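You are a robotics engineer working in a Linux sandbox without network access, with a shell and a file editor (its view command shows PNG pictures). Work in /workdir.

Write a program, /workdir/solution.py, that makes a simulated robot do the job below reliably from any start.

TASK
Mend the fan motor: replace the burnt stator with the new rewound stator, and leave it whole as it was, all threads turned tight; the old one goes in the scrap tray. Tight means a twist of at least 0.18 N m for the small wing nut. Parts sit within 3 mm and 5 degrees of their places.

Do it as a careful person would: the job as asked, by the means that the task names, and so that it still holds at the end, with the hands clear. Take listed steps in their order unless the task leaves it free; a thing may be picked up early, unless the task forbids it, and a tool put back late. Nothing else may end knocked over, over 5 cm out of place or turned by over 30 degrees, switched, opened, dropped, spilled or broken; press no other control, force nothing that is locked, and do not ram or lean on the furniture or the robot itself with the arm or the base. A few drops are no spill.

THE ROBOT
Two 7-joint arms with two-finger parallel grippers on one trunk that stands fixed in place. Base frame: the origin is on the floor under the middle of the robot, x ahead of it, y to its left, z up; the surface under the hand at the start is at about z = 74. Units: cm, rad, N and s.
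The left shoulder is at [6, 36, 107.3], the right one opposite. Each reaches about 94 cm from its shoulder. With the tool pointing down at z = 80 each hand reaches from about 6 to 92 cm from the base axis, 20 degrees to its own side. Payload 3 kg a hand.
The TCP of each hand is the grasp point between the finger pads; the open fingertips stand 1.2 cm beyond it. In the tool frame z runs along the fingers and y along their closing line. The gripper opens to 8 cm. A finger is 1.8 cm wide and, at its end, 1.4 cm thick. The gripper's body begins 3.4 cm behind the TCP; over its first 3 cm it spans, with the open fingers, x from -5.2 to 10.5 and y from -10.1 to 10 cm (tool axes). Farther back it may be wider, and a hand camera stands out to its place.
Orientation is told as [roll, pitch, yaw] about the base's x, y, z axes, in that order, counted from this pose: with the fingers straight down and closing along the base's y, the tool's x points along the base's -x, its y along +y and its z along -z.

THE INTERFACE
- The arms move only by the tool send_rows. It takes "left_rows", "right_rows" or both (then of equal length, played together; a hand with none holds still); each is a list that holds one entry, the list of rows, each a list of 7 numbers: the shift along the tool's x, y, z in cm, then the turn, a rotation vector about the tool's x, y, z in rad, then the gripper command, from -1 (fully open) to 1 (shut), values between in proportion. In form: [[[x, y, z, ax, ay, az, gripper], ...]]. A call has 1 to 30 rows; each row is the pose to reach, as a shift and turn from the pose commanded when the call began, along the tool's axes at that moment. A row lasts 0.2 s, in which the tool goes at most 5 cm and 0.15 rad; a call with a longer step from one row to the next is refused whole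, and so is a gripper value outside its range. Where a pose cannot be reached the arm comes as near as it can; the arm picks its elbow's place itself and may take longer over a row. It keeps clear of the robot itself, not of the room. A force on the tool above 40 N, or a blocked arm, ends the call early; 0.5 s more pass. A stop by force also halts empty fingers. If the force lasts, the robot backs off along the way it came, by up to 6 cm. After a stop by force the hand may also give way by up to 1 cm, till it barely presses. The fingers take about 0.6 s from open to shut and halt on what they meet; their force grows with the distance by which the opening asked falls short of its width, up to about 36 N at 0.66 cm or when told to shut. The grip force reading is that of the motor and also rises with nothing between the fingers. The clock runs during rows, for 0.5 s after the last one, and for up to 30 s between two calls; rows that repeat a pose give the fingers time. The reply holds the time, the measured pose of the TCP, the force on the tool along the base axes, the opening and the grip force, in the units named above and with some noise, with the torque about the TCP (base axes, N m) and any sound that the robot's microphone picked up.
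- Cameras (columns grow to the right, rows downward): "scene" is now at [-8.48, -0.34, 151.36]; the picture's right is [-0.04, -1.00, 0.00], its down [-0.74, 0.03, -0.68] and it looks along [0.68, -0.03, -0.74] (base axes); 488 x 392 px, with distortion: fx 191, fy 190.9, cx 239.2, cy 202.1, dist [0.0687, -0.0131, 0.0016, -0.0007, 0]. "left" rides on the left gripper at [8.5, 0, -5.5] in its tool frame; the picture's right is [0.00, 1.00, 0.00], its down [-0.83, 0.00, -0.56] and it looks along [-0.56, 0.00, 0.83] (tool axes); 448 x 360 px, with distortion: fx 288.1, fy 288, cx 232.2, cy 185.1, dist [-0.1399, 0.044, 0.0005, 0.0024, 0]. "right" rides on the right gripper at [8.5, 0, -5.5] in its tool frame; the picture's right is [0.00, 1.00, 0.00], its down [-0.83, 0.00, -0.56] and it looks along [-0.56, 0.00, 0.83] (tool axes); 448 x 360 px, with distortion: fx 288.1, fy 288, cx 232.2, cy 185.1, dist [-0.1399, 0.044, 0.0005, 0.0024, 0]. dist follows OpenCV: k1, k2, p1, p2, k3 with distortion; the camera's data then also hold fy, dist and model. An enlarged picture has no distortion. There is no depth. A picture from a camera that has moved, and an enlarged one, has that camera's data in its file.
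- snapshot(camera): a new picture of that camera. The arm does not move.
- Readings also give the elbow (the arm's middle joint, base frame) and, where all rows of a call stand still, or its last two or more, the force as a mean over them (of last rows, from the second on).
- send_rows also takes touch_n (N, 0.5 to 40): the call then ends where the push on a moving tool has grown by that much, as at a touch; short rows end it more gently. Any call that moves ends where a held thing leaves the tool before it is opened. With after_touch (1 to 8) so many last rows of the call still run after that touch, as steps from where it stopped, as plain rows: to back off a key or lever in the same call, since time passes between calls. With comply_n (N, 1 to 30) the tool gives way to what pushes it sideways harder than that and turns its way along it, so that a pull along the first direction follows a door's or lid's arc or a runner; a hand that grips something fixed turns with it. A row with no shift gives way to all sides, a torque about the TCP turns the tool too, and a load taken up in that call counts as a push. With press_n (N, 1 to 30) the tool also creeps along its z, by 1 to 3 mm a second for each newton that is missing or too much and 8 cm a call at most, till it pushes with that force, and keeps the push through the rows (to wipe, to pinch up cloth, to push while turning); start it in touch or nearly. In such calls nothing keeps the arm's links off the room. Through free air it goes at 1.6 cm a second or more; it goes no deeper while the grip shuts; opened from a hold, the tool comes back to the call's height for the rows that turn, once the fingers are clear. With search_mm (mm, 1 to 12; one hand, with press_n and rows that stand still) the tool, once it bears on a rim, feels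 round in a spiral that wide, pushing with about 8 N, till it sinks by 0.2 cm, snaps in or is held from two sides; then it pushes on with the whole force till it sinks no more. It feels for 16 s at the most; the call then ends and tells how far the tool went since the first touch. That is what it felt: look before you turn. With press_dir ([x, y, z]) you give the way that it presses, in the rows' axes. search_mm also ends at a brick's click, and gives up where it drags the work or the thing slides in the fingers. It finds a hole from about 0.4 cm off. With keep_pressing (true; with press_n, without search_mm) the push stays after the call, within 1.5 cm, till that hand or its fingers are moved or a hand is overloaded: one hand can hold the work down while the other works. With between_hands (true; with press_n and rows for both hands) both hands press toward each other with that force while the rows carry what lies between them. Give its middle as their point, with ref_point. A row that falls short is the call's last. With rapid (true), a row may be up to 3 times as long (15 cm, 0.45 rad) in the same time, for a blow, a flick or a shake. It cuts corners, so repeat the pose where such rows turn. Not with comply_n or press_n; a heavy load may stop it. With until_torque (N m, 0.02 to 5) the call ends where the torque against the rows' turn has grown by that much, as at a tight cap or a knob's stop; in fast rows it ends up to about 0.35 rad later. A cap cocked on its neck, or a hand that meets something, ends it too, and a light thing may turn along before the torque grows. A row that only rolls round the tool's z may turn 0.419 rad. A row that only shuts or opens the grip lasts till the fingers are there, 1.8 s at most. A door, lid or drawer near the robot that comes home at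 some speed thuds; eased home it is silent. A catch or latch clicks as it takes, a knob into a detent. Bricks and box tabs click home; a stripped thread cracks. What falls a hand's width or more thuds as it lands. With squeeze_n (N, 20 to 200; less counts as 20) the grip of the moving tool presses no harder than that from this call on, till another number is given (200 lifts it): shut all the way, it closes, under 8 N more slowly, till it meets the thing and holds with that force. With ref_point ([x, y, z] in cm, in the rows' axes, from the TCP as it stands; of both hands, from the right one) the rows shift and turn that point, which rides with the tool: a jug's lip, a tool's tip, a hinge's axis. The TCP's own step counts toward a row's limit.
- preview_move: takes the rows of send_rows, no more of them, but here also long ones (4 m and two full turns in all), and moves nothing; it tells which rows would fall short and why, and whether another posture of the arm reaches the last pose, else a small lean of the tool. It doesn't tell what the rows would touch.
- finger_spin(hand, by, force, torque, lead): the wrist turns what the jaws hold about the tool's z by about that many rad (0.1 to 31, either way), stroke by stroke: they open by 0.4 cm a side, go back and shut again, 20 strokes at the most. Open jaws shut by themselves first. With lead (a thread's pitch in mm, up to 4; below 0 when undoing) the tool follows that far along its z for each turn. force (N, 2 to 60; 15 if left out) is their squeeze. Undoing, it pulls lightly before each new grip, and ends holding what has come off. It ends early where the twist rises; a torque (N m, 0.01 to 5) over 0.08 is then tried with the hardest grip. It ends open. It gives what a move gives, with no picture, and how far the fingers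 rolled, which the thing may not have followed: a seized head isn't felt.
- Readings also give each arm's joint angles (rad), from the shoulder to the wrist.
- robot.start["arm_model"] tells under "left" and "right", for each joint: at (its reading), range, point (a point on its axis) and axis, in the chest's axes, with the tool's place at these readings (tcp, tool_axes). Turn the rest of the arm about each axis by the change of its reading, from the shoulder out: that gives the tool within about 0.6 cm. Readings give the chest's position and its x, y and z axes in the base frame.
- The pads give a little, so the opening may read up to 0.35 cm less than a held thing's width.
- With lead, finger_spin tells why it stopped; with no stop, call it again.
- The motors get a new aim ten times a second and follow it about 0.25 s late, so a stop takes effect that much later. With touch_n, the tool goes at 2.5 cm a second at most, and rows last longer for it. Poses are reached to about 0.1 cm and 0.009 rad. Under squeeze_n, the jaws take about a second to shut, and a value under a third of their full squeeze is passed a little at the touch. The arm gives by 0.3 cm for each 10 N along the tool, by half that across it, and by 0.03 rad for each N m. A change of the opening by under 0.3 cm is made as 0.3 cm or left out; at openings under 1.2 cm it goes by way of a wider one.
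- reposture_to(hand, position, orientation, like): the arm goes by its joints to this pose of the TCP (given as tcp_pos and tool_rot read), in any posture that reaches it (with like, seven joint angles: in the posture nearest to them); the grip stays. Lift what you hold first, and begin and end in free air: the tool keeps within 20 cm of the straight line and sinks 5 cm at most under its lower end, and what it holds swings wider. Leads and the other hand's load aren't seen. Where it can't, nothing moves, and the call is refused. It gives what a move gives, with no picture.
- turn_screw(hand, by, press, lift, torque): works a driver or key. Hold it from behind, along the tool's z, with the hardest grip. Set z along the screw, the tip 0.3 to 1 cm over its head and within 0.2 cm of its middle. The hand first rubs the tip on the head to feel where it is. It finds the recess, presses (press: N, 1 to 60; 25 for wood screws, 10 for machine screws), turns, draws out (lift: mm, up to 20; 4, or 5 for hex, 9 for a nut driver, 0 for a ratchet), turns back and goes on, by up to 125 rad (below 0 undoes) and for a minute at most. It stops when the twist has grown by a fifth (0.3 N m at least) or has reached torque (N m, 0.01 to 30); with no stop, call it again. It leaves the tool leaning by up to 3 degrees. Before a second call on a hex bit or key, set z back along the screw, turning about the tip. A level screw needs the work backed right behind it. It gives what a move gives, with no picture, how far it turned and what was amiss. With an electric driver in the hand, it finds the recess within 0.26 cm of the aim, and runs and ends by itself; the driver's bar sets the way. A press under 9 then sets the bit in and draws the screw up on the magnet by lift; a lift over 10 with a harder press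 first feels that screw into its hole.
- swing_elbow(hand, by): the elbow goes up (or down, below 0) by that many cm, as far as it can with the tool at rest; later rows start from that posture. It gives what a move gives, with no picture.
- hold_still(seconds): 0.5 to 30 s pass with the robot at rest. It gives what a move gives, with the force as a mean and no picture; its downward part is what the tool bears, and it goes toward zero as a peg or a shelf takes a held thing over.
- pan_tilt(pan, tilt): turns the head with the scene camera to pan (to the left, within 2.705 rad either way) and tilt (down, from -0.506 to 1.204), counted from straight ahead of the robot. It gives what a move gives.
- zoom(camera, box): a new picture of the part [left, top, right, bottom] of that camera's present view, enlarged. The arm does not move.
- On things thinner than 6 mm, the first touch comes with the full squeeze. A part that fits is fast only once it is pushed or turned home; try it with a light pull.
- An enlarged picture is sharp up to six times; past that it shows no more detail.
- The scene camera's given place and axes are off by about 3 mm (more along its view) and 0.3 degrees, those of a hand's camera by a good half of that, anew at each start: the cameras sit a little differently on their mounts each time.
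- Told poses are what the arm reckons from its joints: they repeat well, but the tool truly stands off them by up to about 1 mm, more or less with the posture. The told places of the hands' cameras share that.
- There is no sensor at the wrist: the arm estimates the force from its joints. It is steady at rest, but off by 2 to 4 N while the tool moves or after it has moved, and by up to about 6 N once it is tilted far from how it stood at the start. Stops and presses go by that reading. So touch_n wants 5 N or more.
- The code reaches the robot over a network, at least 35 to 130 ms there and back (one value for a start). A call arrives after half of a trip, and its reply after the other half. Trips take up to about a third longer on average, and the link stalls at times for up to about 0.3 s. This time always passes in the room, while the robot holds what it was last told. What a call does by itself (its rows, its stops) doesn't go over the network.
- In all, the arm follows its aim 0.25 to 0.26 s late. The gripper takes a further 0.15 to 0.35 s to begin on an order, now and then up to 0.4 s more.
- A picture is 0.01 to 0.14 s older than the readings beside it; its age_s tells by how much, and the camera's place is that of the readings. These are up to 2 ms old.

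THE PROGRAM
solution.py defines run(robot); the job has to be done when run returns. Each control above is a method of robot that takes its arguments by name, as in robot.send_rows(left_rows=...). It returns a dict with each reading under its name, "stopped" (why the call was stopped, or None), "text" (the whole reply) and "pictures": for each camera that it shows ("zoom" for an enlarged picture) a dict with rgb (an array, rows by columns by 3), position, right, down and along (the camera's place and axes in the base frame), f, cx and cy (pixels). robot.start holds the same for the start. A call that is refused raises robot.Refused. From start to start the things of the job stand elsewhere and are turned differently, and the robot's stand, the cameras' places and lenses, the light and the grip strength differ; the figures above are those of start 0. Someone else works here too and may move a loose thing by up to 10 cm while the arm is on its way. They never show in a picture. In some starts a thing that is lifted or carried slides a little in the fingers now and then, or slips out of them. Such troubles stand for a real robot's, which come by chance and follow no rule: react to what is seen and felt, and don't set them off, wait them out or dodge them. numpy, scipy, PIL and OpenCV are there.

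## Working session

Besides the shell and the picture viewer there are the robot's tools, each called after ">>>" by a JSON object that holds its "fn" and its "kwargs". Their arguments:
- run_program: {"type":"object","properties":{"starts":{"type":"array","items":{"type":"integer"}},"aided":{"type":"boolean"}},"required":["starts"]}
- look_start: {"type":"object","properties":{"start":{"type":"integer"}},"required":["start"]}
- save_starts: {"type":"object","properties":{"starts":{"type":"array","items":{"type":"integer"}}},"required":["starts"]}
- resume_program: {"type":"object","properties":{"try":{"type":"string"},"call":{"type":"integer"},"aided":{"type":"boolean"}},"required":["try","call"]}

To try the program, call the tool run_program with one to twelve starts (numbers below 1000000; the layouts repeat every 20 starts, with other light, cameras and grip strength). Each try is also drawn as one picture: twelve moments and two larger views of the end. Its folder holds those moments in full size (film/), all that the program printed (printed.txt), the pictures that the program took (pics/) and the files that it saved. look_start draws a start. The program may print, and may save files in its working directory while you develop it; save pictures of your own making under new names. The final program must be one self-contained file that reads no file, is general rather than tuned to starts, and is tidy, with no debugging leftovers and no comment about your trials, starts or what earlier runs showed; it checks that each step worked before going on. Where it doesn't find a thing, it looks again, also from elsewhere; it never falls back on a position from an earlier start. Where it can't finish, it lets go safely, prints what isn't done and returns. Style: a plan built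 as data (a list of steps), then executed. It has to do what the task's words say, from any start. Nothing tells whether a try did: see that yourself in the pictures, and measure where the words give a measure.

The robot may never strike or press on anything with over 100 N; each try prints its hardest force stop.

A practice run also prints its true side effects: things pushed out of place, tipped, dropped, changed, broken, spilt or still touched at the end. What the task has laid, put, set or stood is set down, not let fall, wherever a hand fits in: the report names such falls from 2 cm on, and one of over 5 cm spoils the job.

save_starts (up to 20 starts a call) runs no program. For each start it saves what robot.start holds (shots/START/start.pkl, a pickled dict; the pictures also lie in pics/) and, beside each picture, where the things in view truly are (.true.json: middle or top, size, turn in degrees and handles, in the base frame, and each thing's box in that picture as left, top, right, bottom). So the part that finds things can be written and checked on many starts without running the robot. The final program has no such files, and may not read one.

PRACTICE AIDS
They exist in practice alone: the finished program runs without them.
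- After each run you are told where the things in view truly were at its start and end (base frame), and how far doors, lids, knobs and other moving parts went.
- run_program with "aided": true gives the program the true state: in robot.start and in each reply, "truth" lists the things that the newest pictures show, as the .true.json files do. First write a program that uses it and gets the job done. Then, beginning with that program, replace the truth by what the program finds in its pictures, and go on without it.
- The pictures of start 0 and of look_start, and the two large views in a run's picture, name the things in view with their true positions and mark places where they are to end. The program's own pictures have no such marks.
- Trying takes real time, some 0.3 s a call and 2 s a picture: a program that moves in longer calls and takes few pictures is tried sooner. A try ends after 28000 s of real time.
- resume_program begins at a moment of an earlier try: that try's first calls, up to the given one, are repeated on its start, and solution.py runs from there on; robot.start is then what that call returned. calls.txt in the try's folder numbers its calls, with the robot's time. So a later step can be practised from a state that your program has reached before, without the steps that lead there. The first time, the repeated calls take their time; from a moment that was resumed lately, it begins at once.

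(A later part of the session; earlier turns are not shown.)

```bash
cd /workdir && sed -n 1,480p src/d_job.py
```

```text
# ---------------------------------------------------------------- the bench

MARGINS = (2.0, 1.2, 0.6, 0.2)
LEANING = 1.5
STATIONS = ((0, 0), None, (-8, 20), (-8, -20), (14, 8), (-14, 0))


class Bench:
    """Knows where the things are, and moves the hands among them."""

    def __init__(self, robot):
        self.link = Link(robot)
        self.arms = [Arm(self.link, 'left'), Arm(self.link, 'right')]
        self.eyes = {arm: Camera(self.link, arm.side, arm) for arm in self.arms}
        self.head = Camera(self.link, 'scene')
        self.table = 74.0
        self.room = None    # for each cell of AREA, its distance from the bench's edge
        self.things = {}
        self.places = {}    # where the parts belong, in the housing's frame

    # ---- where things are

    @property
    def housing(self):
        return self.things['housing']

    def add(self, name, kind, pose, mounted=False):
        self.things[name] = Thing(name, kind, pose, mounted)
        return self.things[name]

    def others(self, thing):
        for arm in self.arms:
            if arm.load:
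                arm.load.pose = arm.pose @ arm.hold.inv()
        return [other for other in self.things.values() if other is not thing]

    def terrain(self, margin, without=(), floor=-1.0, berth=0.0):
        """The things that no hand holds, with the margin round each and a further berth round the loose parts."""
        left_out = [*without, *(arm.load for arm in self.arms)]
        return Terrain({thing: margin + berth * (thing.name in self.places and not thing.mounted)
                        for thing in self.things.values() if thing not in left_out}, self.table + floor)

    def place_of(self, thing):
        return self.housing.pose @ self.places[thing.name]

    def measure(self, arm, thing, spread=None):
        """Measures the thing with that hand's camera. Tells whether it is seen."""
        others = self.others(thing)
        pose = self.eyes[arm].measure(thing.kind, thing.pose, spread or thing.spread, others)
        if pose:
            thing.pose, thing.spread = pose, RESTING
        return bool(pose)

    def see_load(self, arm):
        """Measures how the thing sits in the fingers, farther afield while it does not fit well. Tells whether it is seen."""
        thing, others = arm.load, self.others(arm.load)
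        least = OUTLINES[thing.kind].least
        best, guess = least, thing.pose
        for spread in (HELD, SLID, SWUNG):
            score, pose = self.eyes[arm].fit(thing.kind, guess, spread, others)
            if score > best:
                best, thing.pose = score + 0.03, pose
            if best > least + 0.12:
                break
        arm.take(thing)
        return best > least

    def check_load(self, arm):
        if not self.see_load(arm):
            raise Trouble(f'the {arm.load.name} is not seen in the fingers')

    def move_motor(self, point, yaw):
        shift = upright(level(point) + up(self.table), yaw) @ upright(self.housing.pose.p, self.housing.pose.yaw).inv()
        for thing in self.things.values():
            if thing.mounted:
                thing.pose = shift @ thing.pose

    def see_motor(self, arm, spread=CREPT):
        """Measures the motor, which may creep in its cradle, by its cover or else by its housing."""
        part = self.things['cover'] if self.things['cover'].mounted else self.housing
        pose = self.eyes[arm].measure(part.kind, self.place_of(part), spread, self.others(part))
        if not pose:
            raise Trouble('the motor is not seen')
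        self.move_motor(pose.p, pose.yaw)

    def inspect(self, thing, spread=None):
        """Measures a thing from above, or looks for it."""
        for _ in range(3):
            if self.measure(self.look_over(thing.pose.p, 27), thing, spread):
                return
            self.find(thing)
        raise Trouble(f'the {thing.name} is not seen from above')

    # ---- searching

    def look_over(self, point, height):
        """Brings a free hand's camera over the point, or as near as it gets. Tells the arm."""
        for arm in sorted(self.arms, key=lambda arm: norm(arm.shoulder - point)):
            x, y = np.clip(point[0], 36, 70), np.clip(point[1] * arm.sign + 4, -12, 50) * arm.sign
            pose = hand_pose((x, y, self.table + height), arm.sign * 90 * DEG, 40 * DEG)
            if not arm.load and self.reaches(arm, [pose]):
                self.travel(arm, pose, 8)
                return arm
        raise Trouble('no hand can look there')

    def oddities(self, camera, known):
        """The camera's view of the bench, and the cells that show neither the mat nor a known thing."""
        view = camera.look(AREA[::20, ::20].reshape(-1, 3) + up(self.table))
        shown, mat = bare_mat(view, AREA + up(self.table))
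        if self.room is None:
            self.room = bench_of(mat)
        odd = shown & ~mat & (self.room > 1.5)
        screens = [(t.pose, [(x, y, radius, -2, top) for x, y, radius, top in t.shape.columns]) for t in known]
        for pose, solids in screens + view.screens:
            odd[odd] = ~hidden(pose.inv() @ (AREA[odd] + up(self.table)), pose.inv() @ view.pose.p, solids + vec(0, 0, 0.6, 0, 0.4))
        return view, odd

    def nooks(self, thing):
        """Points on and close round the things near this one's last place, each at the height of what is there."""
        floors = cv2.medianBlur(self.terrain(0, [thing], 0).under(AREA), 5)
        near = (self.terrain(4.5, [thing], 0).under(AREA) > self.table + 0.1) & (norm(AREA - level(thing.pose.p)) < 17)
        return (AREA + floors[..., None] * up(1))[::12, ::12][near[::12, ::12]]

    def sightings(self, camera, thing, support):
        """Scored poses in which the camera sees such a thing: on the open mat, in its place, and on or by other things."""
        others, extent = self.others(thing), OUTLINES[thing.kind].extent
        reach = 0.6 * extent + 1.5
        view, odd = self.oddities(camera, [other for other in others if other.kind in OUTLINES])

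        def spotted(points, count):
            points = sorted(filter(view.shows, points), key=lambda point: norm(level(point - thing.pose.p)))
            return (camera.spot(thing.kind, point, reach, thing.shape.rests, self.room, others) for point in points[:count])

        blots = blobs(odd, 0.45 * extent, reach)
        yield from spotted([view.ground(view.project(point + up(self.table)), self.table + support) for point in blots], 8)
        if thing.name in self.places:
            way, floor = (thing.shape.entry - thing.shape.seat) / 2, (thing.pose @ OUTLINES[thing.kind].points)[:, 2].min()
            yield camera.fit(thing.kind, self.place_of(thing).moved(up(way)), Spread(0.8, way + 0.5, 12, 180), others)
            yield from spotted([level(thing.pose.p) + up(max(floor, self.table)), *self.nooks(thing)], 30)

    def lookouts(self, thing, camera):
        """That camera as it stands, then cameras over the thing's last place, in the head and round about."""
        if camera:
            yield camera
        for station in STATIONS:
            if station is None:
                self.clear_hands()
            yield self.eyes[self.look_over(thing.pose.p + (*station, 0), 30)] if station else self.head

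    def find(self, thing, camera=None, support=0.0):
        """Looks for the thing. A faint likeness of a part counts only once other views have shown no better one."""
        outline, twins = OUTLINES[thing.kind], [other for other in self.others(thing) if other.kind == thing.kind]
        best, pose, doubt = outline.least, None, 0.1 * (thing.name in self.places)
        for camera in self.lookouts(thing, camera):
            for score, option in self.sightings(camera, thing, support):
                if score > best and all(norm(level(option.p - twin.pose.p)) > 1.5 for twin in twins):
                    best, pose = score, option
                if best > outline.least + 0.2 - doubt / 2:
                    break
            if pose and best > outline.least + doubt:
                return self.note_find(thing, pose)
            doubt = max(doubt - 0.05, 0)
        raise Trouble(f'the {thing.name} is not to be seen')

    def note_find(self, thing, pose):
        period = OUTLINES[thing.kind].period
        if pose.tilt < 30 * DEG and period:
            pose = pose @ upright(up(0), wrap(pose.yaw, thing.pose.yaw, period) - pose.yaw)
        thing.pose, thing.spread = pose, ROUGH
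        if thing.name in self.places:
            thing.mounted = norm(level(pose.p - self.place_of(thing).p)) < 0.6 and pose.tilt < 20 * DEG

    # ---- moving about

    def other(self, arm):
        return self.arms[arm is self.arms[0]]

    def travel(self, arm, goal, opening=None):
        """Goes to the goal, no higher over the things than it has to."""
        if goal is not arm.home:
            self.rest(self.other(arm))
        points = hand_points(max(arm.width, opening or 0), TIP)
        if arm.load:
            points = np.vstack([points, arm.hold.inv() @ arm.load.underside()])
        terrain = self.terrain(1.2, berth=0 if arm.load else 6)
        route = arm.route(arm.pose, goal)
        need = np.array([pose.p[2] + terrain.overlap(pose @ points) + (1.2 if arm.load else 2.2) for pose in route])
        apart = abs(np.arange(len(route))[:, None] - np.arange(len(route)))
        heights = (need - 0.8 * np.maximum(apart - 4, 0)).max(1)
        route = [pose.moved(up(max(height - pose.p[2], 0))) for pose, height in zip(route, heights)]
        if route[0].p[2] > arm.pose.p[2] + 0.3:
            arm.go(route[0], 2.5)
        if opening is not None:
            arm.opening = opening
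        arm.follow(route[2:-1:2] + route[-1:], 3.5)
        if route[-1].p[2] > goal.p[2] + 0.1 and goal is not arm.home:
            arm.go(goal, 1.5)

    def rest(self, arm):
        if norm(level(arm.pose.p - arm.home.p)) > 3 or arm.pose.p[2] < arm.home.p[2] - 3 or arm.pose.gap(arm.home)[1] > 0.2:
            self.travel(arm, arm.home)

    def clear_hands(self):
        for arm in self.arms:
            self.rest(arm)

    def reaches(self, arm, poses):
        self.rest(self.other(arm))
        return arm.reaches(poses)

    def effort(self, arm, pose):
        """How awkward the pose is for the arm."""
        leaning = pose.R[2, 2] > -0.87 and pose.R[2, 0] > 0
        yaw = arm.yaw_of(pose) * arm.sign / DEG
        awkward = abs(yaw - 90) / 45 if leaning else abs(yaw + 30) / 135
        stretch = norm(level(pose.p - arm.shoulder))
        if awkward > 1.01 or stretch > 80 or pose.p[1] * arm.sign < -28:
            return np.inf
        wrist = pose @ up(-21)
        cramped, far_out = max(32 - norm(level(wrist - arm.shoulder)), 0), max(abs(wrist[1]) - 52, 0)
        return awkward ** 2 + stretch / 30 + cramped / 2 + far_out / 4

    def grips(self, thing, arms):
        """Ways to hold the thing: arms, with tool poses in the thing's own frame."""
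        shape = thing.shape
        yaws = shape.grip_yaws or np.arange(0, 360, 10) * DEG - thing.pose.yaw
        return [(arm, hand_pose(shape.grip, yaw, shape.lean)) for arm in arms for yaw in yaws]

    def choose(self, thing, targets, ways):
        """An arm, a hold and one of the targets, with room for the hand at both ends. None if there is no such way."""
        hand, terrains = hand_points(thing.shape.opening), [self.terrain(margin, [thing]) for margin in MARGINS]

        def crowding(pose):
            points = pose @ hand
            return next((0.3 * k * k for k, terrain in enumerate(terrains) if terrain.overlap(points) < -MARGINS[k] / 2), np.inf)

        options, best = [], []
        for arm, hold in ways:
            start = 0 if arm.load else self.effort(arm, thing.pose @ hold) + crowding(thing.pose @ hold)
            if start < np.inf:
                options += [(start + cost + self.effort(arm, target @ hold), arm, hold, target) for cost, target in targets]
        for cost, arm, hold, target in sorted(options, key=first):
            if cost >= (best[-1][0] if len(best) == 80 else np.inf):
                break
            best = sorted(best + [(cost + crowding(target @ hold), arm, hold, target)], key=first)[:80]
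        for cost, arm, hold, target in best[:3] + best[3::6]:
            source, goal = thing.pose @ hold, target @ hold
            if cost < np.inf and self.reaches(arm, [source.moved(up(8)), source, source.moved(up(8)), goal.moved(up(8)), goal]):
                return arm, hold, target
        return None

    def free_points(self, thing):
        """Points on the mat with their costs, which grow with the way there and near the edge and other things."""
        radius = max(np.hypot(x, y) + r for x, y, r, _ in thing.shape.columns)
        heights = self.terrain(0, [thing]).under(AREA) - self.table
        to_any, to_tall = (depth_within(heights < height) for height in (0, 4.5))
        costs = norm(AREA - level(thing.pose.p)) / 20
        for distance, wanted in ((self.room, 16), (to_any - radius, 7), (to_tall, 12)):
            costs += (np.maximum(wanted - distance, 0) / 5) ** 2
        usable = (to_any > radius + 1.2) & (self.room > radius + 1)
        usable, costs, points = (grid[::7, ::7] for grid in (usable, costs, AREA + up(self.table)))
        return sorted(zip(costs[usable], points[usable]), key=first)[:120]

    def spots(self, thing):
        return [(cost + abs(turn) / 3, upright(point, thing.pose.yaw + turn))
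                for cost, point in self.free_points(thing) for turn in np.arange(-90, 91, 30) * DEG]

    # ---- taking and setting down

    def hover(self, thing):
        """How far over its hold a thing is looked at."""
        if thing.mounted and thing.shape.lean:
            return self.table + 18.5 - thing.pose.p[2] - thing.shape.grip[2]
        return {'nut': 4.5, 'cover': 9.0}.get(thing.kind, 6.5)

    def look_down_on(self, arm, thing, hold):
        """Hovers over the hold and measures the thing from there. Tells whether it lies as was thought."""
        before = thing.pose
        self.travel(arm, (thing.pose @ hold).moved(up(self.hover(thing))), thing.shape.opening)
        if not self.measure(arm, thing):
            self.find(thing, self.eyes[arm])
            return False
        far, bent = before.gap(thing.pose)
        return far < 1.2 and bent < 10 * DEG

    def way_for(self, thing, targets, arms):
        """An arm, a hold and one of the targets. A thing that lies badly for that is first set right."""
        for _ in range(6):
            way = thing.pose.tilt < 40 * DEG and self.choose(thing, targets(thing), self.grips(thing, arms))
            if way:
                return way
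            if not thing.mounted:
                self.set_right(thing)
        raise Trouble(f'no hand has room to move the {thing.name}')

    def approach(self, thing, targets, arms=None):
        """Brings a hand over the thing, ready to take it to one of the targets."""
        for _ in range(4):
            arm, hold, target = self.way_for(thing, targets, arms or self.arms)
            if self.look_down_on(arm, thing, hold):
                return arm, hold, target
        raise Trouble(f'the {thing.name} does not lie ready to be taken')

    def grasp(self, arm, thing, hold):
        def pose():
            held = thing.pose @ hold
            return hand_pose(held.p, held.yaw, thing.shape.lean) if thing.pose.tilt < 6 * DEG else held

        touched = arm.go(pose().moved(up(2.2)), 0.5, touch_n=12)
        if not (touched or thing.mounted or self.measure(arm, thing)):
            raise Trouble(f'the {thing.name} is no longer under the hand')
        if touched or arm.follow([pose().moved(up(2.2)), pose().moved(up(0.25))], 0.5, touch_n=12):
            raise Trouble(f'the fingers met something at the {thing.name}')
        self.shut_on(arm, thing, pose())

    def shut_on(self, arm, thing, pose, any_width=False):
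        arm.settle(pose, 0.07)
        arm.set_fingers(0)
        if not (self.grips_now(arm, thing) or any_width and arm.width > 0.15):
            raise Trouble(f'the fingers missed the {thing.name}')
        arm.take(thing)

    def grips_now(self, arm, thing):
        return abs(arm.width - thing.shape.grip_width) < 0.3

    def lift(self, arm):
        """Draws the load straight up, off whatever it sits on."""
        thing, start = arm.load, arm.pose
        clear = self.table + thing.shape.entry + 0.8 - (start @ arm.hold.inv()).p[2] if thing.mounted else 3.0
        if arm.go(start.moved(up(0.8)), 0.3, touch_n=12 if thing.kind == 'nut' else 35):
            self.let_go(arm)
            raise Trouble(f'the {thing.name} does not come free')
        arm.go(start.moved(up(max(clear, 1.5))), 1.2)
        thing.mounted = False

    def pick_up(self, arm, thing, hold):
        self.grasp(arm, thing, hold)
        self.lift(arm)
        self.check_load(arm)

    def release(self, arm):
        """Lets the load go and rises. Tells whether it is seen where it was left."""
        thing = arm.load
        thing.pose, arm.load = arm.pose @ arm.hold.inv(), None
        arm.set_fingers(thing.shape.opening)
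        arm.shift(up(self.hover(thing)))
        return self.measure(arm, thing)

    def touch_down(self, arm, goal):
        """Lowers the hand to the goal, or till it is sure to bear on something."""
        for newtons in (6, 9, 12):
            arm.go(goal.moved(up(-0.6)), 0.2, touch_n=newtons)
            if arm.pose.p[2] < goal.p[2] + 0.35:
                return

    def set_down(self, arm, target):
        thing = arm.load
        self.travel(arm, (target @ arm.hold).moved(up(1.5)))
        self.see_load(arm)
        goal = target @ arm.hold
        goal = goal.moved(up(max(self.table + tip_depth(goal) - goal.p[2], 0)))
        arm.go(goal.moved(up(0.8)), 0.7)
        self.touch_down(arm, goal)
        if not self.release(arm):
            self.find(thing, self.eyes[arm])

    def target_for_load(self, arm, targets):
        way = self.choose(arm.load, targets(arm.load), [(arm, arm.hold)])
        return way and way[2]

    def lay_aside(self, arm):
        target = arm.load.pose.tilt < 20 * DEG and self.target_for_load(arm, self.spots)
        if not target:
            return self.tip_up(arm)
        self.set_down(arm, target)

    # ---- a thing that has fallen over, or lies too close to another

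    def first_with_room(self, thing, options):
        """Of options (cost, arm, tool pose, opening), the best for which the hand has room and reach."""
        terrain, tried = self.terrain(0.3, [thing], 0.15), []
        for cost, arm, pose, opening in sorted(options, key=first):
            if cost == np.inf or len(tried) == 40:
                break
            if any(arm is other and far < 2 and bent < 17 * DEG for other, (far, bent) in ((a, pose.gap(p)) for a, p in tried)):
                continue
            if terrain.overlap(pose @ hand_points(opening)) < 0:
                if self.reaches(arm, [pose.moved(up(8)), pose]):
                    return arm, pose, opening
                tried.append((arm, pose))
        raise Trouble(f'no hand has room to set the {thing.name} right')

    def odd_grips(self, thing):
        """Holds with a level closing line, down to what the thing lies on. Those square to it and from its top end cost least."""
        points, (wings, _, axis) = thing.pose @ OUTLINES[thing.kind].points, thing.pose.R.T
        waist, floor = thing.pose @ vec(*(thing.shape.waist or thing.shape.grip)), points[:, 2].min()
        across = np.cross(up(1), axis) if abs(axis[2]) < 0.9 else wings
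        for turn, lean, aside in product(np.arange(0, 360, 15) * DEG, np.arange(-30, 50, 10) * DEG, (0, -0.6, 0.6)):
            yaw = np.arctan2(across[1], across[0]) + turn
            pose = hand_pose(waist + aside * toward(yaw), yaw, lean)
            pose = pose.moved(up(max(floor + tip_depth(pose) + 0.05 - waist[2], 0)))
            x, y, z = (pose.inv() @ points).T
            y = y[(abs(x) < 1.1) & (z < TIP)]
            if len(y) and np.ptp(y) < 6.8:
                pose = pose.moved(pose.R[:, 1] * (y.min() + y.max()) / 2)
                askew = np.arccos(np.clip(-pose.R[:, 2] @ axis, -1, 1))
                cost = 3 * askew + 6 * abs(pose.R[:, 1] @ axis) + abs(np.sin(2 * turn)) + 2 * abs(aside) + LEANING * abs(lean)
                for arm in self.arms:
                    yield cost + self.effort(arm, pose), arm, pose, np.ptp(y) + 1.2

    def set_right(self, thing):
        """Takes the thing any way that there is room for, and stands it on a free spot."""
        arm, pose, _ = self.first_with_room(thing, self.odd_grips(thing))
        if not self.look_down_on(arm, thing, thing.pose.inv() @ pose):
            return
        arm, pose, opening = self.first_with_room(thing, self.odd_grips(thing))
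        self.travel(arm, pose.moved(up(self.hover(thing))), opening)
        arm.go(pose.moved(up(2.2)), 0.5, touch_n=12)
        arm.settle(pose.moved(up(2.0)), 0.07)
        if pose.p[2] - tip_depth(pose) < self.table + 0.3:
            self.touch_down(arm, pose)
            arm.ease()
        else:
            arm.go(pose, 0.3, touch_n=8)
        self.shut_on(arm, thing, arm.pose, any_width=True)
        self.lift(arm)
        self.see_load(arm)
        self.tip_up(arm)

    def tip_up(self, arm):
        """Sets the load down on a free spot, as nearly upright as the hand can lean."""
        thing, options = arm.load, []
        for (cost, point), yaw, lean in product(self.free_points(thing)[:30], (-90 * DEG, 0, 90 * DEG), np.arange(-40, 61, 5) * DEG):
            pose = hand_pose(point, yaw, lean)
            turned = pose @ arm.hold.inv()
            pose = pose.moved(up(max(point[2] - (turned @ OUTLINES[thing.kind].points)[:, 2].min(), tip_depth(pose))))
            options.append((12 * max(turned.tilt, 8 * DEG) + abs(lean) + cost + self.effort(arm, pose), arm, pose, arm.width + 1.5))
        _, goal, opening = self.first_with_room(thing, options)
        self.travel(arm, goal.moved(up(2)))
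        self.touch_down(arm, goal)
        thing.pose, arm.load = arm.pose @ arm.hold.inv(), None
        arm.set_fingers(min(opening, 8))
        arm.shift(up(6))
        arm.set_fingers(8)
        self.find(thing, self.eyes[arm])

    # ---- after a mishap

    def let_go(self, arm):
        """Opens the fingers a little and draws the hand up."""
        if arm.load:
            arm.load.pose, arm.load = arm.pose @ arm.hold.inv(), None
        arm.ease()
        arm.set_fingers(min(arm.width + 1.5, 8))
        arm.shift(up(3), slack=4)

    def free_hands(self):
        """Sets down what is held, and tells what was lost."""
        lost = []
        for arm in self.arms:
            thing = arm.load
            if thing and arm.width < 0.12:
                lost.append(thing)
            elif thing and not (thing.kind == 'bearing' and thing.mounted and thing.pose.p[2] < self.table + thing.shape.entry - 0.3):
                self.lift(arm)
                self.lay_aside(arm)
            if arm.pose.gap(arm.home)[0] > 3:
                self.let_go(arm)
        return lost

    def recover(self):
        for thing in self.free_hands():
            self.find(thing)


# ---------------------------------------------------------------- the job

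NUTS = ('first nut', 'second nut', 'third nut')
SWING = 95 * DEG
DEEP_GRIP = 1.05
```

```bash
cd /workdir && sed -n 480,960p src/d_job.py
```

```text
DEEP_GRIP = 1.05


class Job(Bench):
    def __init__(self, robot):
        super().__init__(robot)
        self.turns = dict.fromkeys(NUTS, 0.0)    # how far each nut is off its seat

    # ---- looking round

    def prepare(self):
        for arm in self.arms:
            self.eyes[arm].calibrate()
            arm.shift(up(max(arm.home.p[2] - arm.pose.p[2], 0)))
        self.clear_hands()

    def discover(self, name, kind, support):
        """Finds a thing that has not been seen yet, resting that high over the bench."""
        thing = Thing(name, kind, upright((55, 0, self.table)))
        self.things.pop(name, None)
        self.clear_hands()
        self.find(thing, self.head, support)
        return self.add(name, kind, upright(level(thing.pose.p) + up(self.table + support), thing.pose.yaw))

    def survey_motor(self):
        self.things, self.places = {'leaflet': self.things['leaflet']}, {}
        cover = self.discover('cover', 'cover', SHAPES['cover'].seat)
        arm = self.look_over(cover.pose.p, 23)
        if not self.measure(arm, cover, Spread(2.5, 2.0, 1, 60)):
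            raise Trouble('the cover is not seen from above')
        self.table = cover.pose.p[2] - cover.shape.seat
        motor = upright(level(cover.pose.p) + up(self.table), wrap(cover.pose.yaw, 0, 120 * DEG))
        parts = {'housing': 'housing', 'burnt stator': 'stator', 'bearing': 'bearing', 'thrust ring': 'ring', 'cover': 'cover',
                 'capacitor': 'capacitor', **dict.fromkeys(NUTS, 'nut')}
        for name, kind in parts.items():
            aside = STUD_RADIUS * toward(STUD_ANGLES[NUTS.index(name)]) if kind == 'nut' else 0
            self.places[name] = upright(aside + up(SHAPES[kind].seat))
            self.add(name, kind, motor @ self.places[name], True).spread = RESTING
        capacitor = self.things['capacitor']
        guesses = [capacitor.pose.turned(turn * DEG) for turn in range(0, 360, 30)]
        score, capacitor.pose = max((self.eyes[arm].fit('capacitor', guess, RESTING, self.others(capacitor)) for guess in guesses), key=first)
        if score < OUTLINES['capacitor'].least:
            raise Trouble('the capacitor is not seen')

    def survey_bench(self):
        self.places.pop('rewound stator', None)
        tray, stator = self.discover('tray', 'tray', 0.0), self.discover('rewound stator', 'stator', 1.0)
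        self.inspect(tray, FLAT)
        self.inspect(stator)
        if stator.pose.p[2] > self.table + 0.9:
            self.add('block', 'block', upright(level(stator.pose.p) + up(self.table)))
        self.clear_hands()
        self.places['rewound stator'] = self.places['burnt stator']
        for number, point in enumerate(blobs(self.oddities(self.head, self.others(None))[1], 4, 2)):
            self.add(f'lump {number}', 'lump', upright(point + up(self.table)))

    def note_turn(self, name):
        """Notes from close by which way a part points, so as to put it back the same way."""
        thing = self.things[name]
        self.approach(thing, self.spots)
        self.places[name] = upright(self.places[name].p, thing.pose.yaw - self.housing.pose.yaw)

    # ---- the wing nuts

    def nut_hand(self, nut):
        """An arm, and the yaw at which its fingers close along the rim of the cover at that stud."""
        place = self.place_of(nut)
        outward = np.arctan2(*(place.p - self.housing.pose.p)[1::-1])
        options = []
        for arm in self.arms:
            for middle in (outward, outward + np.pi):
                poses = [self.wrench_pose(place, middle + turn) for turn in (0, -SWING, SWING)]
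                efforts = [self.effort(arm, pose) for pose in poses]
                if max(efforts) < np.inf:
                    options.append((efforts[0] / 4 + norm(level(place.p - arm.shoulder)) / 10, arm, middle, poses))
        for _, arm, middle, poses in sorted(options, key=first):
            if self.reaches(arm, poses):
                return arm, middle
        raise Trouble(f'no hand can work the {nut.name}')

    def see_stud(self, arm, nut, kind, guess, spread, others):
        """Measures a nut or its bare stud, and learns from it how the motor is turned."""
        pose = self.eyes[arm].measure(kind, guess, spread, others)
        if pose:
            motor = self.housing.pose
            self.move_motor(motor.p, motor.yaw + np.cross(self.place_of(nut).p - motor.p, pose.p - motor.p)[2] / STUD_RADIUS ** 2)
        return pose

    def see_nut(self, arm, nut, middle):
        """Measures a nut on its stud, from a side that shows its wings, and tells how high it sits."""
        heading, turns = nut.pose.yaw, self.turns[nut.name]
        for yaw in sorted(middle + vec(0, -55, 55) * DEG, key=lambda yaw: max(abs(np.cos(yaw - heading)), 0.6)):
            self.travel(arm, hand_pose(self.place_of(nut).p + up(6.2), yaw), nut.shape.opening)
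            self.see_motor(arm, SHIFTED)
            pose = self.see_stud(arm, nut, 'nut', upright(self.place_of(nut).p + up(PITCH * turns), heading), SPUN, self.others(nut))
            if pose:
                nut.pose = pose
                self.turns[nut.name] = min(turns + wrap(pose.yaw - heading, 0, np.pi) / (2 * np.pi), THREAD) if turns else 0.0
                return pose.p[2] - self.table
        self.find(nut)
        raise Trouble(f'the {nut.name} is not seen on its stud')

    def crank(self, arm, nut, yaw, angle):
        """Runs the nut along its thread, with the shut fingers circling the stud behind a wing."""
        way, stud = np.sign(angle), nut.pose.p
        wing = wrap(nut.pose.yaw, 0, np.pi)
        start, end = wing - way * 90 * DEG, wing + angle - way * 60 * DEG
        path = []
        for phase in np.linspace(start, end, int(abs(end - start) / (30 * DEG)) + 2):
            radii = np.linspace(1, 3.2, 111)
            beyond = np.maximum(radii[:, None] * abs(toward(phase - yaw))[:2] - (0.9, 1.4), 0)
            radius = radii[np.argmax(norm(beyond) >= 1.0)]
            rise = NUT_SEAT + PITCH * np.clip(self.turns[nut.name] + (phase - start) / (2 * np.pi), 0, THREAD)
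            path.append(hand_pose(level(stud) + radius * toward(phase) + up(self.table + rise + 2.05), yaw))
        arm.opening = 0
        arm.go(path[0].moved(up(4.5)))
        arm.go(path[0], 1.2)
        self.turns[nut.name] = min(self.turns[nut.name] + angle / (2 * np.pi), THREAD)
        nut.pose = upright(level(stud) + up(path[-1].p[2] - 2.05), wing + angle)
        arm.follow(path[1:] + [path[-1], path[-1].moved(up(2))])

    def wrench_pose(self, nut_pose, yaw):
        """The fingers flat on the wings, with the hand leaning outward so that it swings over the shaft."""
        outward = level(nut_pose.p - self.housing.pose.p)
        lean = spin(8 * DEG * np.cross(up(1), outward / norm(outward)))
        return Pose(nut_pose.p + up(1.3), lean) @ hand_pose(up(0.85), yaw)

    def wrench(self, name, angle, step, limit=np.inf):
        """Turns the nut in steps, by that angle or till the twist reaches the limit. Tells whether it did reach it."""
        nut, way = self.things[name], np.sign(angle)
        arm, middle = self.nut_hand(nut)
        self.see_nut(arm, nut, middle)
        idle, twists, rest = [], [], abs(angle)
        while rest > 0:
            yaw = wrap(nut.pose.yaw, middle - way * (SWING - 90 * DEG), np.pi)
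            grip = self.wrench_pose(nut.pose, yaw)
            if not idle:
                for turn in (24, 16, 8, 0):
                    arm.follow(arm.route(arm.pose, self.wrench_pose(nut.pose, yaw + way * turn * DEG).moved(up(2 + turn / 16)), 4, 8 * DEG)[1:])
                    idle.append(arm.twist)
            arm.follow(arm.route(arm.pose, grip, 0.8, 8 * DEG)[1:])
            arm.settle(grip, 0.07)
            arm.set_fingers(0)
            if not 0.15 < arm.width < 1.0:
                raise Trouble(f'the fingers do not lie flat on the {name}')
            stroke = min(rest, SWING - way * (yaw - middle))
            for turn in np.linspace(0, stroke, max(int(np.ceil(stroke / step - 0.01)), 1) + 1)[1:]:
                pose = self.wrench_pose(nut.pose, yaw + way * turn)
                arm.follow(arm.route(arm.pose, pose, 1, 8 * DEG)[1:] + [pose])
                twists.append(-way * (arm.twist - np.mean(idle)))
                tight = twists[-1] > limit + 0.25 or sum(twists[-3:]) > 3 * limit
                if tight:
                    break
            nut.pose = upright(nut.pose.p, yaw + way * turn)
            self.turns[name] += way * turn / (2 * np.pi)
            arm.set_fingers(nut.shape.opening)
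            rest = 0 if tight else rest - stroke
        arm.shift(up(2.5))
        return tight

    def slacken(self, name):
        self.wrench(name, 120 * DEG, 60 * DEG)

    def unscrew(self, name):
        nut = self.things[name]
        if not nut.mounted:
            return self.take_off(name)
        arm, middle = self.nut_hand(nut)
        height = self.see_nut(arm, nut, middle)
        for _ in range(3):
            turns = np.ceil(max(THREAD - self.turns[name], (NUT_FREE - height) / PITCH, 2))
            self.crank(arm, nut, middle, 2 * np.pi * turns + (middle + 70 * DEG - nut.pose.yaw) % np.pi)
            height = self.see_nut(arm, nut, middle)
            yaw = wrap(nut.pose.yaw + 90 * DEG, middle, np.pi)
            if height > NUT_FREE - 0.2 and abs(yaw - middle) < 60 * DEG:
                self.pick_up(arm, nut, nut.pose.inv() @ hand_pose(nut.pose @ vec(*nut.shape.grip), yaw))
                return self.lay_aside(arm)
        raise Trouble(f'the {name} does not come up its stud')

    def start_nut(self, arm, nut, middle):
        """Sets the nut on the end of its stud."""
        def on_stud(_):
            return [(0.0, upright(self.place_of(nut).p + up(NUT_FREE - NUT_SEAT), middle + turn * DEG)) for turn in (-145, 35)]

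        _, hold, target = self.approach(nut, on_stud, [arm])
        self.pick_up(arm, nut, hold)
        height = self.table + STUD_TOP + 0.5
        self.travel(arm, upright(level(target.p) + up(height + 2), target.yaw) @ arm.hold)
        self.see_motor(arm, SHIFTED)
        arm.go(upright(level(self.place_of(nut).p) + up(height + 0.7), target.yaw) @ arm.hold, 1.0)
        stud = self.see_stud(arm, nut, 'stud', self.place_of(nut), Spread(1.0, 0.15, 0.5, 0), [nut])
        if not stud:
            raise Trouble(f'the stud for the {nut.name} is not seen')
        seat = upright(level(stud.p) + up(target.p[2]), target.yaw)
        self.line_up(arm, seat, height)
        nut.mounted, self.turns[nut.name] = True, THREAD
        self.lower_onto(arm, seat, 0.1)
        self.release(arm)

    def screw_on(self, name):
        """Puts the nut on and runs it down onto the cover."""
        nut = self.things[name]
        arm, middle = self.nut_hand(nut)
        if not nut.mounted:
            self.start_nut(arm, nut, middle)
        if self.turns[name] > 1:
            if self.see_nut(arm, nut, middle) > NUT_FREE + 0.25:
                nut.mounted = False
                raise Trouble(f'the {name} does not sit on its stud')
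            self.crank(arm, nut, middle, -2 * np.pi * (self.turns[name] - 0.5))
        self.wrench(name, -2 * np.pi * max(self.turns[name] - 0.03, 0.02), 25 * DEG, 0.2)

    def tighten(self, name):
        if not self.wrench(name, -6 * np.pi, 6 * DEG, 0.3):
            raise Trouble(f'the {name} does not come tight')
        if self.things[name].pose.p[2] > self.table + NUT_SEAT + 0.35:
            raise Trouble(f'the {name} is tight above its seat')

    # ---- the bearing

    def slide(self, arm, bearing, poses, **options):
        """Moves the bearing along the shaft, and sees how far it has followed the fingers."""
        arm.load = None
        try:
            stopped = arm.send(poses, **options)
        except Trouble:
            stopped = True
        if self.grips_now(arm, bearing):
            bearing.pose = upright((arm.pose @ arm.hold.inv()).p, bearing.pose.yaw)
        if not self.measure(arm, bearing, SLIDING):
            raise Trouble('the bearing is not seen on the shaft')
        arm.hold = bearing.pose.inv() @ arm.pose
        return stopped

    def regrip(self, arm, bearing, height):
        arm.ease()
        arm.set_fingers(bearing.shape.opening)
        self.shut_on(arm, bearing, hand_pose(bearing.pose.p + up(height), arm.pose.yaw, LEAN))

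    def stator_hangs(self, arm):
        """Whether the stator has come up with the bearing: as felt, and as seen while the shaft's end is in view."""
        seat = self.place_of(self.things['burnt stator'])
        if abs(arm.force[2]) > 4.5 or not 8 < arm.pose.p[2] - seat.p[2] < SHAFT_TOP:
            return arm.force[2] < -4.5
        pose = self.eyes[arm].measure('shaft', seat, SHAFT, [])
        return not pose or pose.p[2] > seat.p[2] + 0.4

    def draw_up(self, arm, bearing):
        """Works the bearing up with quick twists to and fro, under which it drags with less than the stator's weight."""
        axis, yaw = level(arm.pose.p), arm.pose.yaw
        for _ in range(60):
            start = hand_pose(axis + up(arm.pose.p[2]), yaw, LEAN)
            turns = [12 * DEG, -12 * DEG] * 13 + [0, 0]
            self.slide(arm, bearing, [start.moved(up(0.025 * k)).turned(turn) for k, turn in enumerate(turns)], rapid=True)
            for _ in range(40):
                if not self.stator_hangs(arm):
                    break
                self.slide(arm, bearing, [arm.pose.moved(up(-0.12))])
            if self.grips_now(arm, bearing) and bearing.pose.p[2] > self.table + bearing.shape.entry + 0.3:
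                bearing.mounted = False
                return arm.take(bearing)
            if not self.grips_now(arm, bearing) or arm.hold.p[2] > DEEP_GRIP + 0.4:
                self.regrip(arm, bearing, DEEP_GRIP)
        raise Trouble('the bearing does not come off')

    def pull_off(self, name):
        """Takes the bearing deep between the fingers, from a side that leaves room for twisting between the studs."""
        bearing = self.things[name]
        if not bearing.mounted:
            return self.take_off(name)
        self.see_motor(self.look_over(bearing.pose.p, 21))
        terrain = self.terrain(1.2, [bearing, self.things['burnt stator'], self.housing])
        for arm in sorted(self.arms, key=lambda arm: norm(arm.shoulder - bearing.pose.p)):
            pull = hand_pose(bearing.pose.p + up(DEEP_GRIP), self.housing.pose.yaw + arm.sign * 86 * DEG, LEAN)
            swung = [pull.turned(turn * DEG) for turn in (-12, 0, 12)]
            if all(terrain.overlap(pose @ HAND_BODY) < 0 for pose in swung) and self.reaches(arm, [pull.moved(up(8)), *swung]):
                break
        else:
            raise Trouble('no hand has room at the bearing')
        hold = bearing.pose.inv() @ pull
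        if not self.look_down_on(arm, bearing, hold):
            raise Trouble('the bearing is not where it was')
        self.grasp(arm, bearing, hold)
        self.draw_up(arm, bearing)
        self.lay_aside(arm)

    def start_bearing(self, bearing):
        """Gets the bearing onto the end of the shaft, or a new hold on it where it is on already."""
        if bearing.mounted:
            arm, hold, _ = self.approach(bearing, self.seats)
            self.grasp(arm, bearing, hold)
            return arm
        arm, _ = self.bring_over_seat(bearing)
        top = self.table + bearing.shape.entry
        arm.shift(up(-1.3), 0.25, touch_n=7)
        if (arm.pose @ arm.hold.inv()).p[2] > top - 0.25:
            arm.press(12, 3, search_mm=3)
        self.check_load(arm)
        if bearing.pose.p[2] > top - 0.25:
            raise Trouble('the bearing does not start on the shaft')
        return arm

    def push_on(self, name):
        """Fits the bearing, which drags on the shaft all the way down."""
        bearing = self.things[name]
        arm = self.start_bearing(bearing)
        seat, axis = self.place_of(bearing).p[2], level(arm.pose.p)
        for _ in range(16):
            before = bearing.pose.p[2]
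            goal = Pose(axis + up(arm.pose.p[2] - min(before - seat + 0.7, 1.4)), arm.pose.R)
            stopped = self.slide(arm, bearing, arm.route(arm.pose, goal, 0.4)[1:], touch_n=float(np.clip(28 - arm.force[2], 8, 28)))
            if bearing.pose.p[2] < seat + 0.25 and (stopped or bearing.pose.p[2] > before - 0.1):
                break
            if not self.grips_now(arm, bearing) or arm.hold.p[2] < 1.2:
                self.regrip(arm, bearing, bearing.shape.grip[2])
        arm.ease()
        arm.take(bearing)
        self.leave_seated(arm)

    # ---- the other parts

    def take_off(self, name):
        thing = self.things[name]
        arm, hold, _ = self.approach(thing, self.spots)
        self.pick_up(arm, thing, hold)
        self.lay_aside(arm)

    def scrap(self, name):
        stator, tray = self.things[name], self.things['tray']

        def in_tray(_):
            return [(0.0, upright(tray.pose.p + up(0.4), turn * DEG)) for turn in range(0, 360, 15)]

        arm, hold, target = self.approach(stator, in_tray)
        self.pick_up(arm, stator, hold)
        for _ in range(3):
            self.travel(arm, (target @ arm.hold).moved(up(4.5)))
            if not self.measure(arm, tray, FLAT):
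                self.find(tray)
            if norm(level(tray.pose.p - target.p)) < 0.8:
                break
            target = self.target_for_load(arm, in_tray)
            if not target:
                raise Trouble('the hand has no room over the tray')
        self.set_down(arm, target)
        if norm(level(stator.pose.p - tray.pose.p)) > 3.5 or stator.pose.p[2] > self.table + 1.5:
            raise Trouble('the burnt stator is not in the tray')

    def seats(self, thing):
        """The thing's place in the motor, in each of the turns that it may have there."""
        place = self.place_of(thing)
        turns = [0.0] if thing.kind in ('cover', 'capacitor') else np.arange(-180, 180, 15) * DEG
        return [(0.0, place.turned(turn)) for turn in turns]

    def see_axis(self, arm, thing, pose):
        """Measures the bore or the shaft that the thing is to go to, with the hand turned as it will be then."""
        self.travel(arm, Pose(level(pose.p) + up(self.table + 21), pose.R))
        self.see_motor(arm)
        if thing.kind == 'stator':
            return self.housing.pose.p
        shaft = self.eyes[arm].measure('shaft', self.place_of(self.things['rewound stator']), SHAFT, [])
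        if not shaft:
            raise Trouble('the shaft is not seen')
        return shaft @ up(SHAFT_TOP)

    def line_up(self, arm, seat, height):
        """Holds the load upright and right over its seat."""
        for _ in range(3):
            goal = Pose(level(seat.p) + up(height), seat.R) @ arm.hold
            arm.go(goal, 1.0)
            arm.settle(goal)
            self.check_load(arm)
            if norm(level(arm.load.pose.p - seat.p)) < 0.06 and arm.load.pose.gap(seat)[1] < 0.7 * DEG:
                return

    def lower_onto(self, arm, seat, depth):
        """Lowers the load to that height over its seat, feeling for the way in where it meets a rim."""
        for newtons in (10, 12, 16, None):
            short = (arm.pose @ arm.hold.inv()).p[2] - seat.p[2] - depth
            arm.shift(up(-short - 0.25), 0.35, touch_n=7)
            if (arm.pose @ arm.hold.inv()).p[2] < seat.p[2] + depth + 0.2:
                return
            if newtons:
                arm.press(newtons, 3, search_mm=3)
                self.check_load(arm)
        raise Trouble(f'the {arm.load.name} does not go home')

    def bring_over_seat(self, thing):
        arm, hold, target = self.way_for(thing, self.seats, self.arms)
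        axis = self.see_axis(arm, thing, target @ hold)
        arm, hold, target = self.approach(thing, self.seats)
        self.pick_up(arm, thing, hold)
        seat = upright(level(axis) + up(target.p[2]), target.yaw)
        height = self.table + thing.shape.entry + 0.5
        self.travel(arm, Pose(level(seat.p) + up(height + 0.7), seat.R) @ arm.hold)
        self.line_up(arm, seat, height)
        thing.mounted = True
        return arm, seat

    def leave_seated(self, arm):
        """Lets the load go, and checks that it sits in its place."""
        thing = arm.load
        if not self.release(arm):
            raise Trouble(f'the {thing.name} is not seen in the motor')
        off = thing.pose.p - self.place_of(thing).p
        if abs(off[2]) > 0.3 or norm(level(off)) > 0.5 or thing.pose.tilt > 3 * DEG:
            raise Trouble(f'the {thing.name} does not sit in its place')

    def fit(self, name):
        thing = self.things[name]
        if thing.mounted:
            self.take_off(name)
        arm, seat = self.bring_over_seat(thing)
        self.lower_onto(arm, seat, 0)
        self.leave_seated(arm)

    def lower_loads(self):
        """Sets whatever is still held straight down."""
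        for arm in self.arms:
            if arm.load:
                arm.shift(up(self.table - arm.pose.p[2]), 0.5, touch_n=10)
                self.let_go(arm)


# ---------------------------------------------------------------- the plan

PLAN = [
    (Job.prepare,),
    (Job.discover, 'leaflet', 'leaflet', 0.0),
    (Job.survey_motor,),
    (Job.survey_bench,),
    (Job.note_turn, 'capacitor'),
    (Job.take_off, 'capacitor'),
    *[(Job.slacken, NUTS[k]) for k in (1, 0, 2)],
    *[(Job.unscrew, NUTS[k]) for k in (2, 0, 1)],
    (Job.take_off, 'cover'),
    (Job.take_off, 'thrust ring'),
    (Job.pull_off, 'bearing'),
    (Job.scrap, 'burnt stator'),
    (Job.fit, 'rewound stator'),
    (Job.push_on, 'bearing'),
    (Job.fit, 'thrust ring'),
    (Job.fit, 'cover'),
    *[(Job.screw_on, NUTS[k]) for k in (1, 0, 2)],
    *[(Job.tighten, NUTS[k]) for k in (2, 0, 1, 1, 0, 2)],
    (Job.fit, 'capacitor'),
    (Job.clear_hands,),
]
STAND_DOWN = [(Job.free_hands,), (Job.lower_loads,), (Job.clear_hands,)]


def title(step):
    return ' '.join([step[0].__name__.replace('_', ' '), *step[1:2]])


def attempt(job, step, tries=9):
    for number in range(tries):
        try:
            if number:
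                job.recover()
            step[0](job, *step[1:])
            return True
        except Trouble as trouble:
            print(f'{title(step)}: {trouble}')
    return False


def run(robot):
    job = Job(robot)
    for number, step in enumerate(PLAN):
        if not attempt(job, step):
            for last_step in STAND_DOWN:
                attempt(job, last_step, 1)
            print('Not done: ' + '; '.join(title(step) for step in PLAN[number:]))
            return
        print(f'done: {title(step)}')
```

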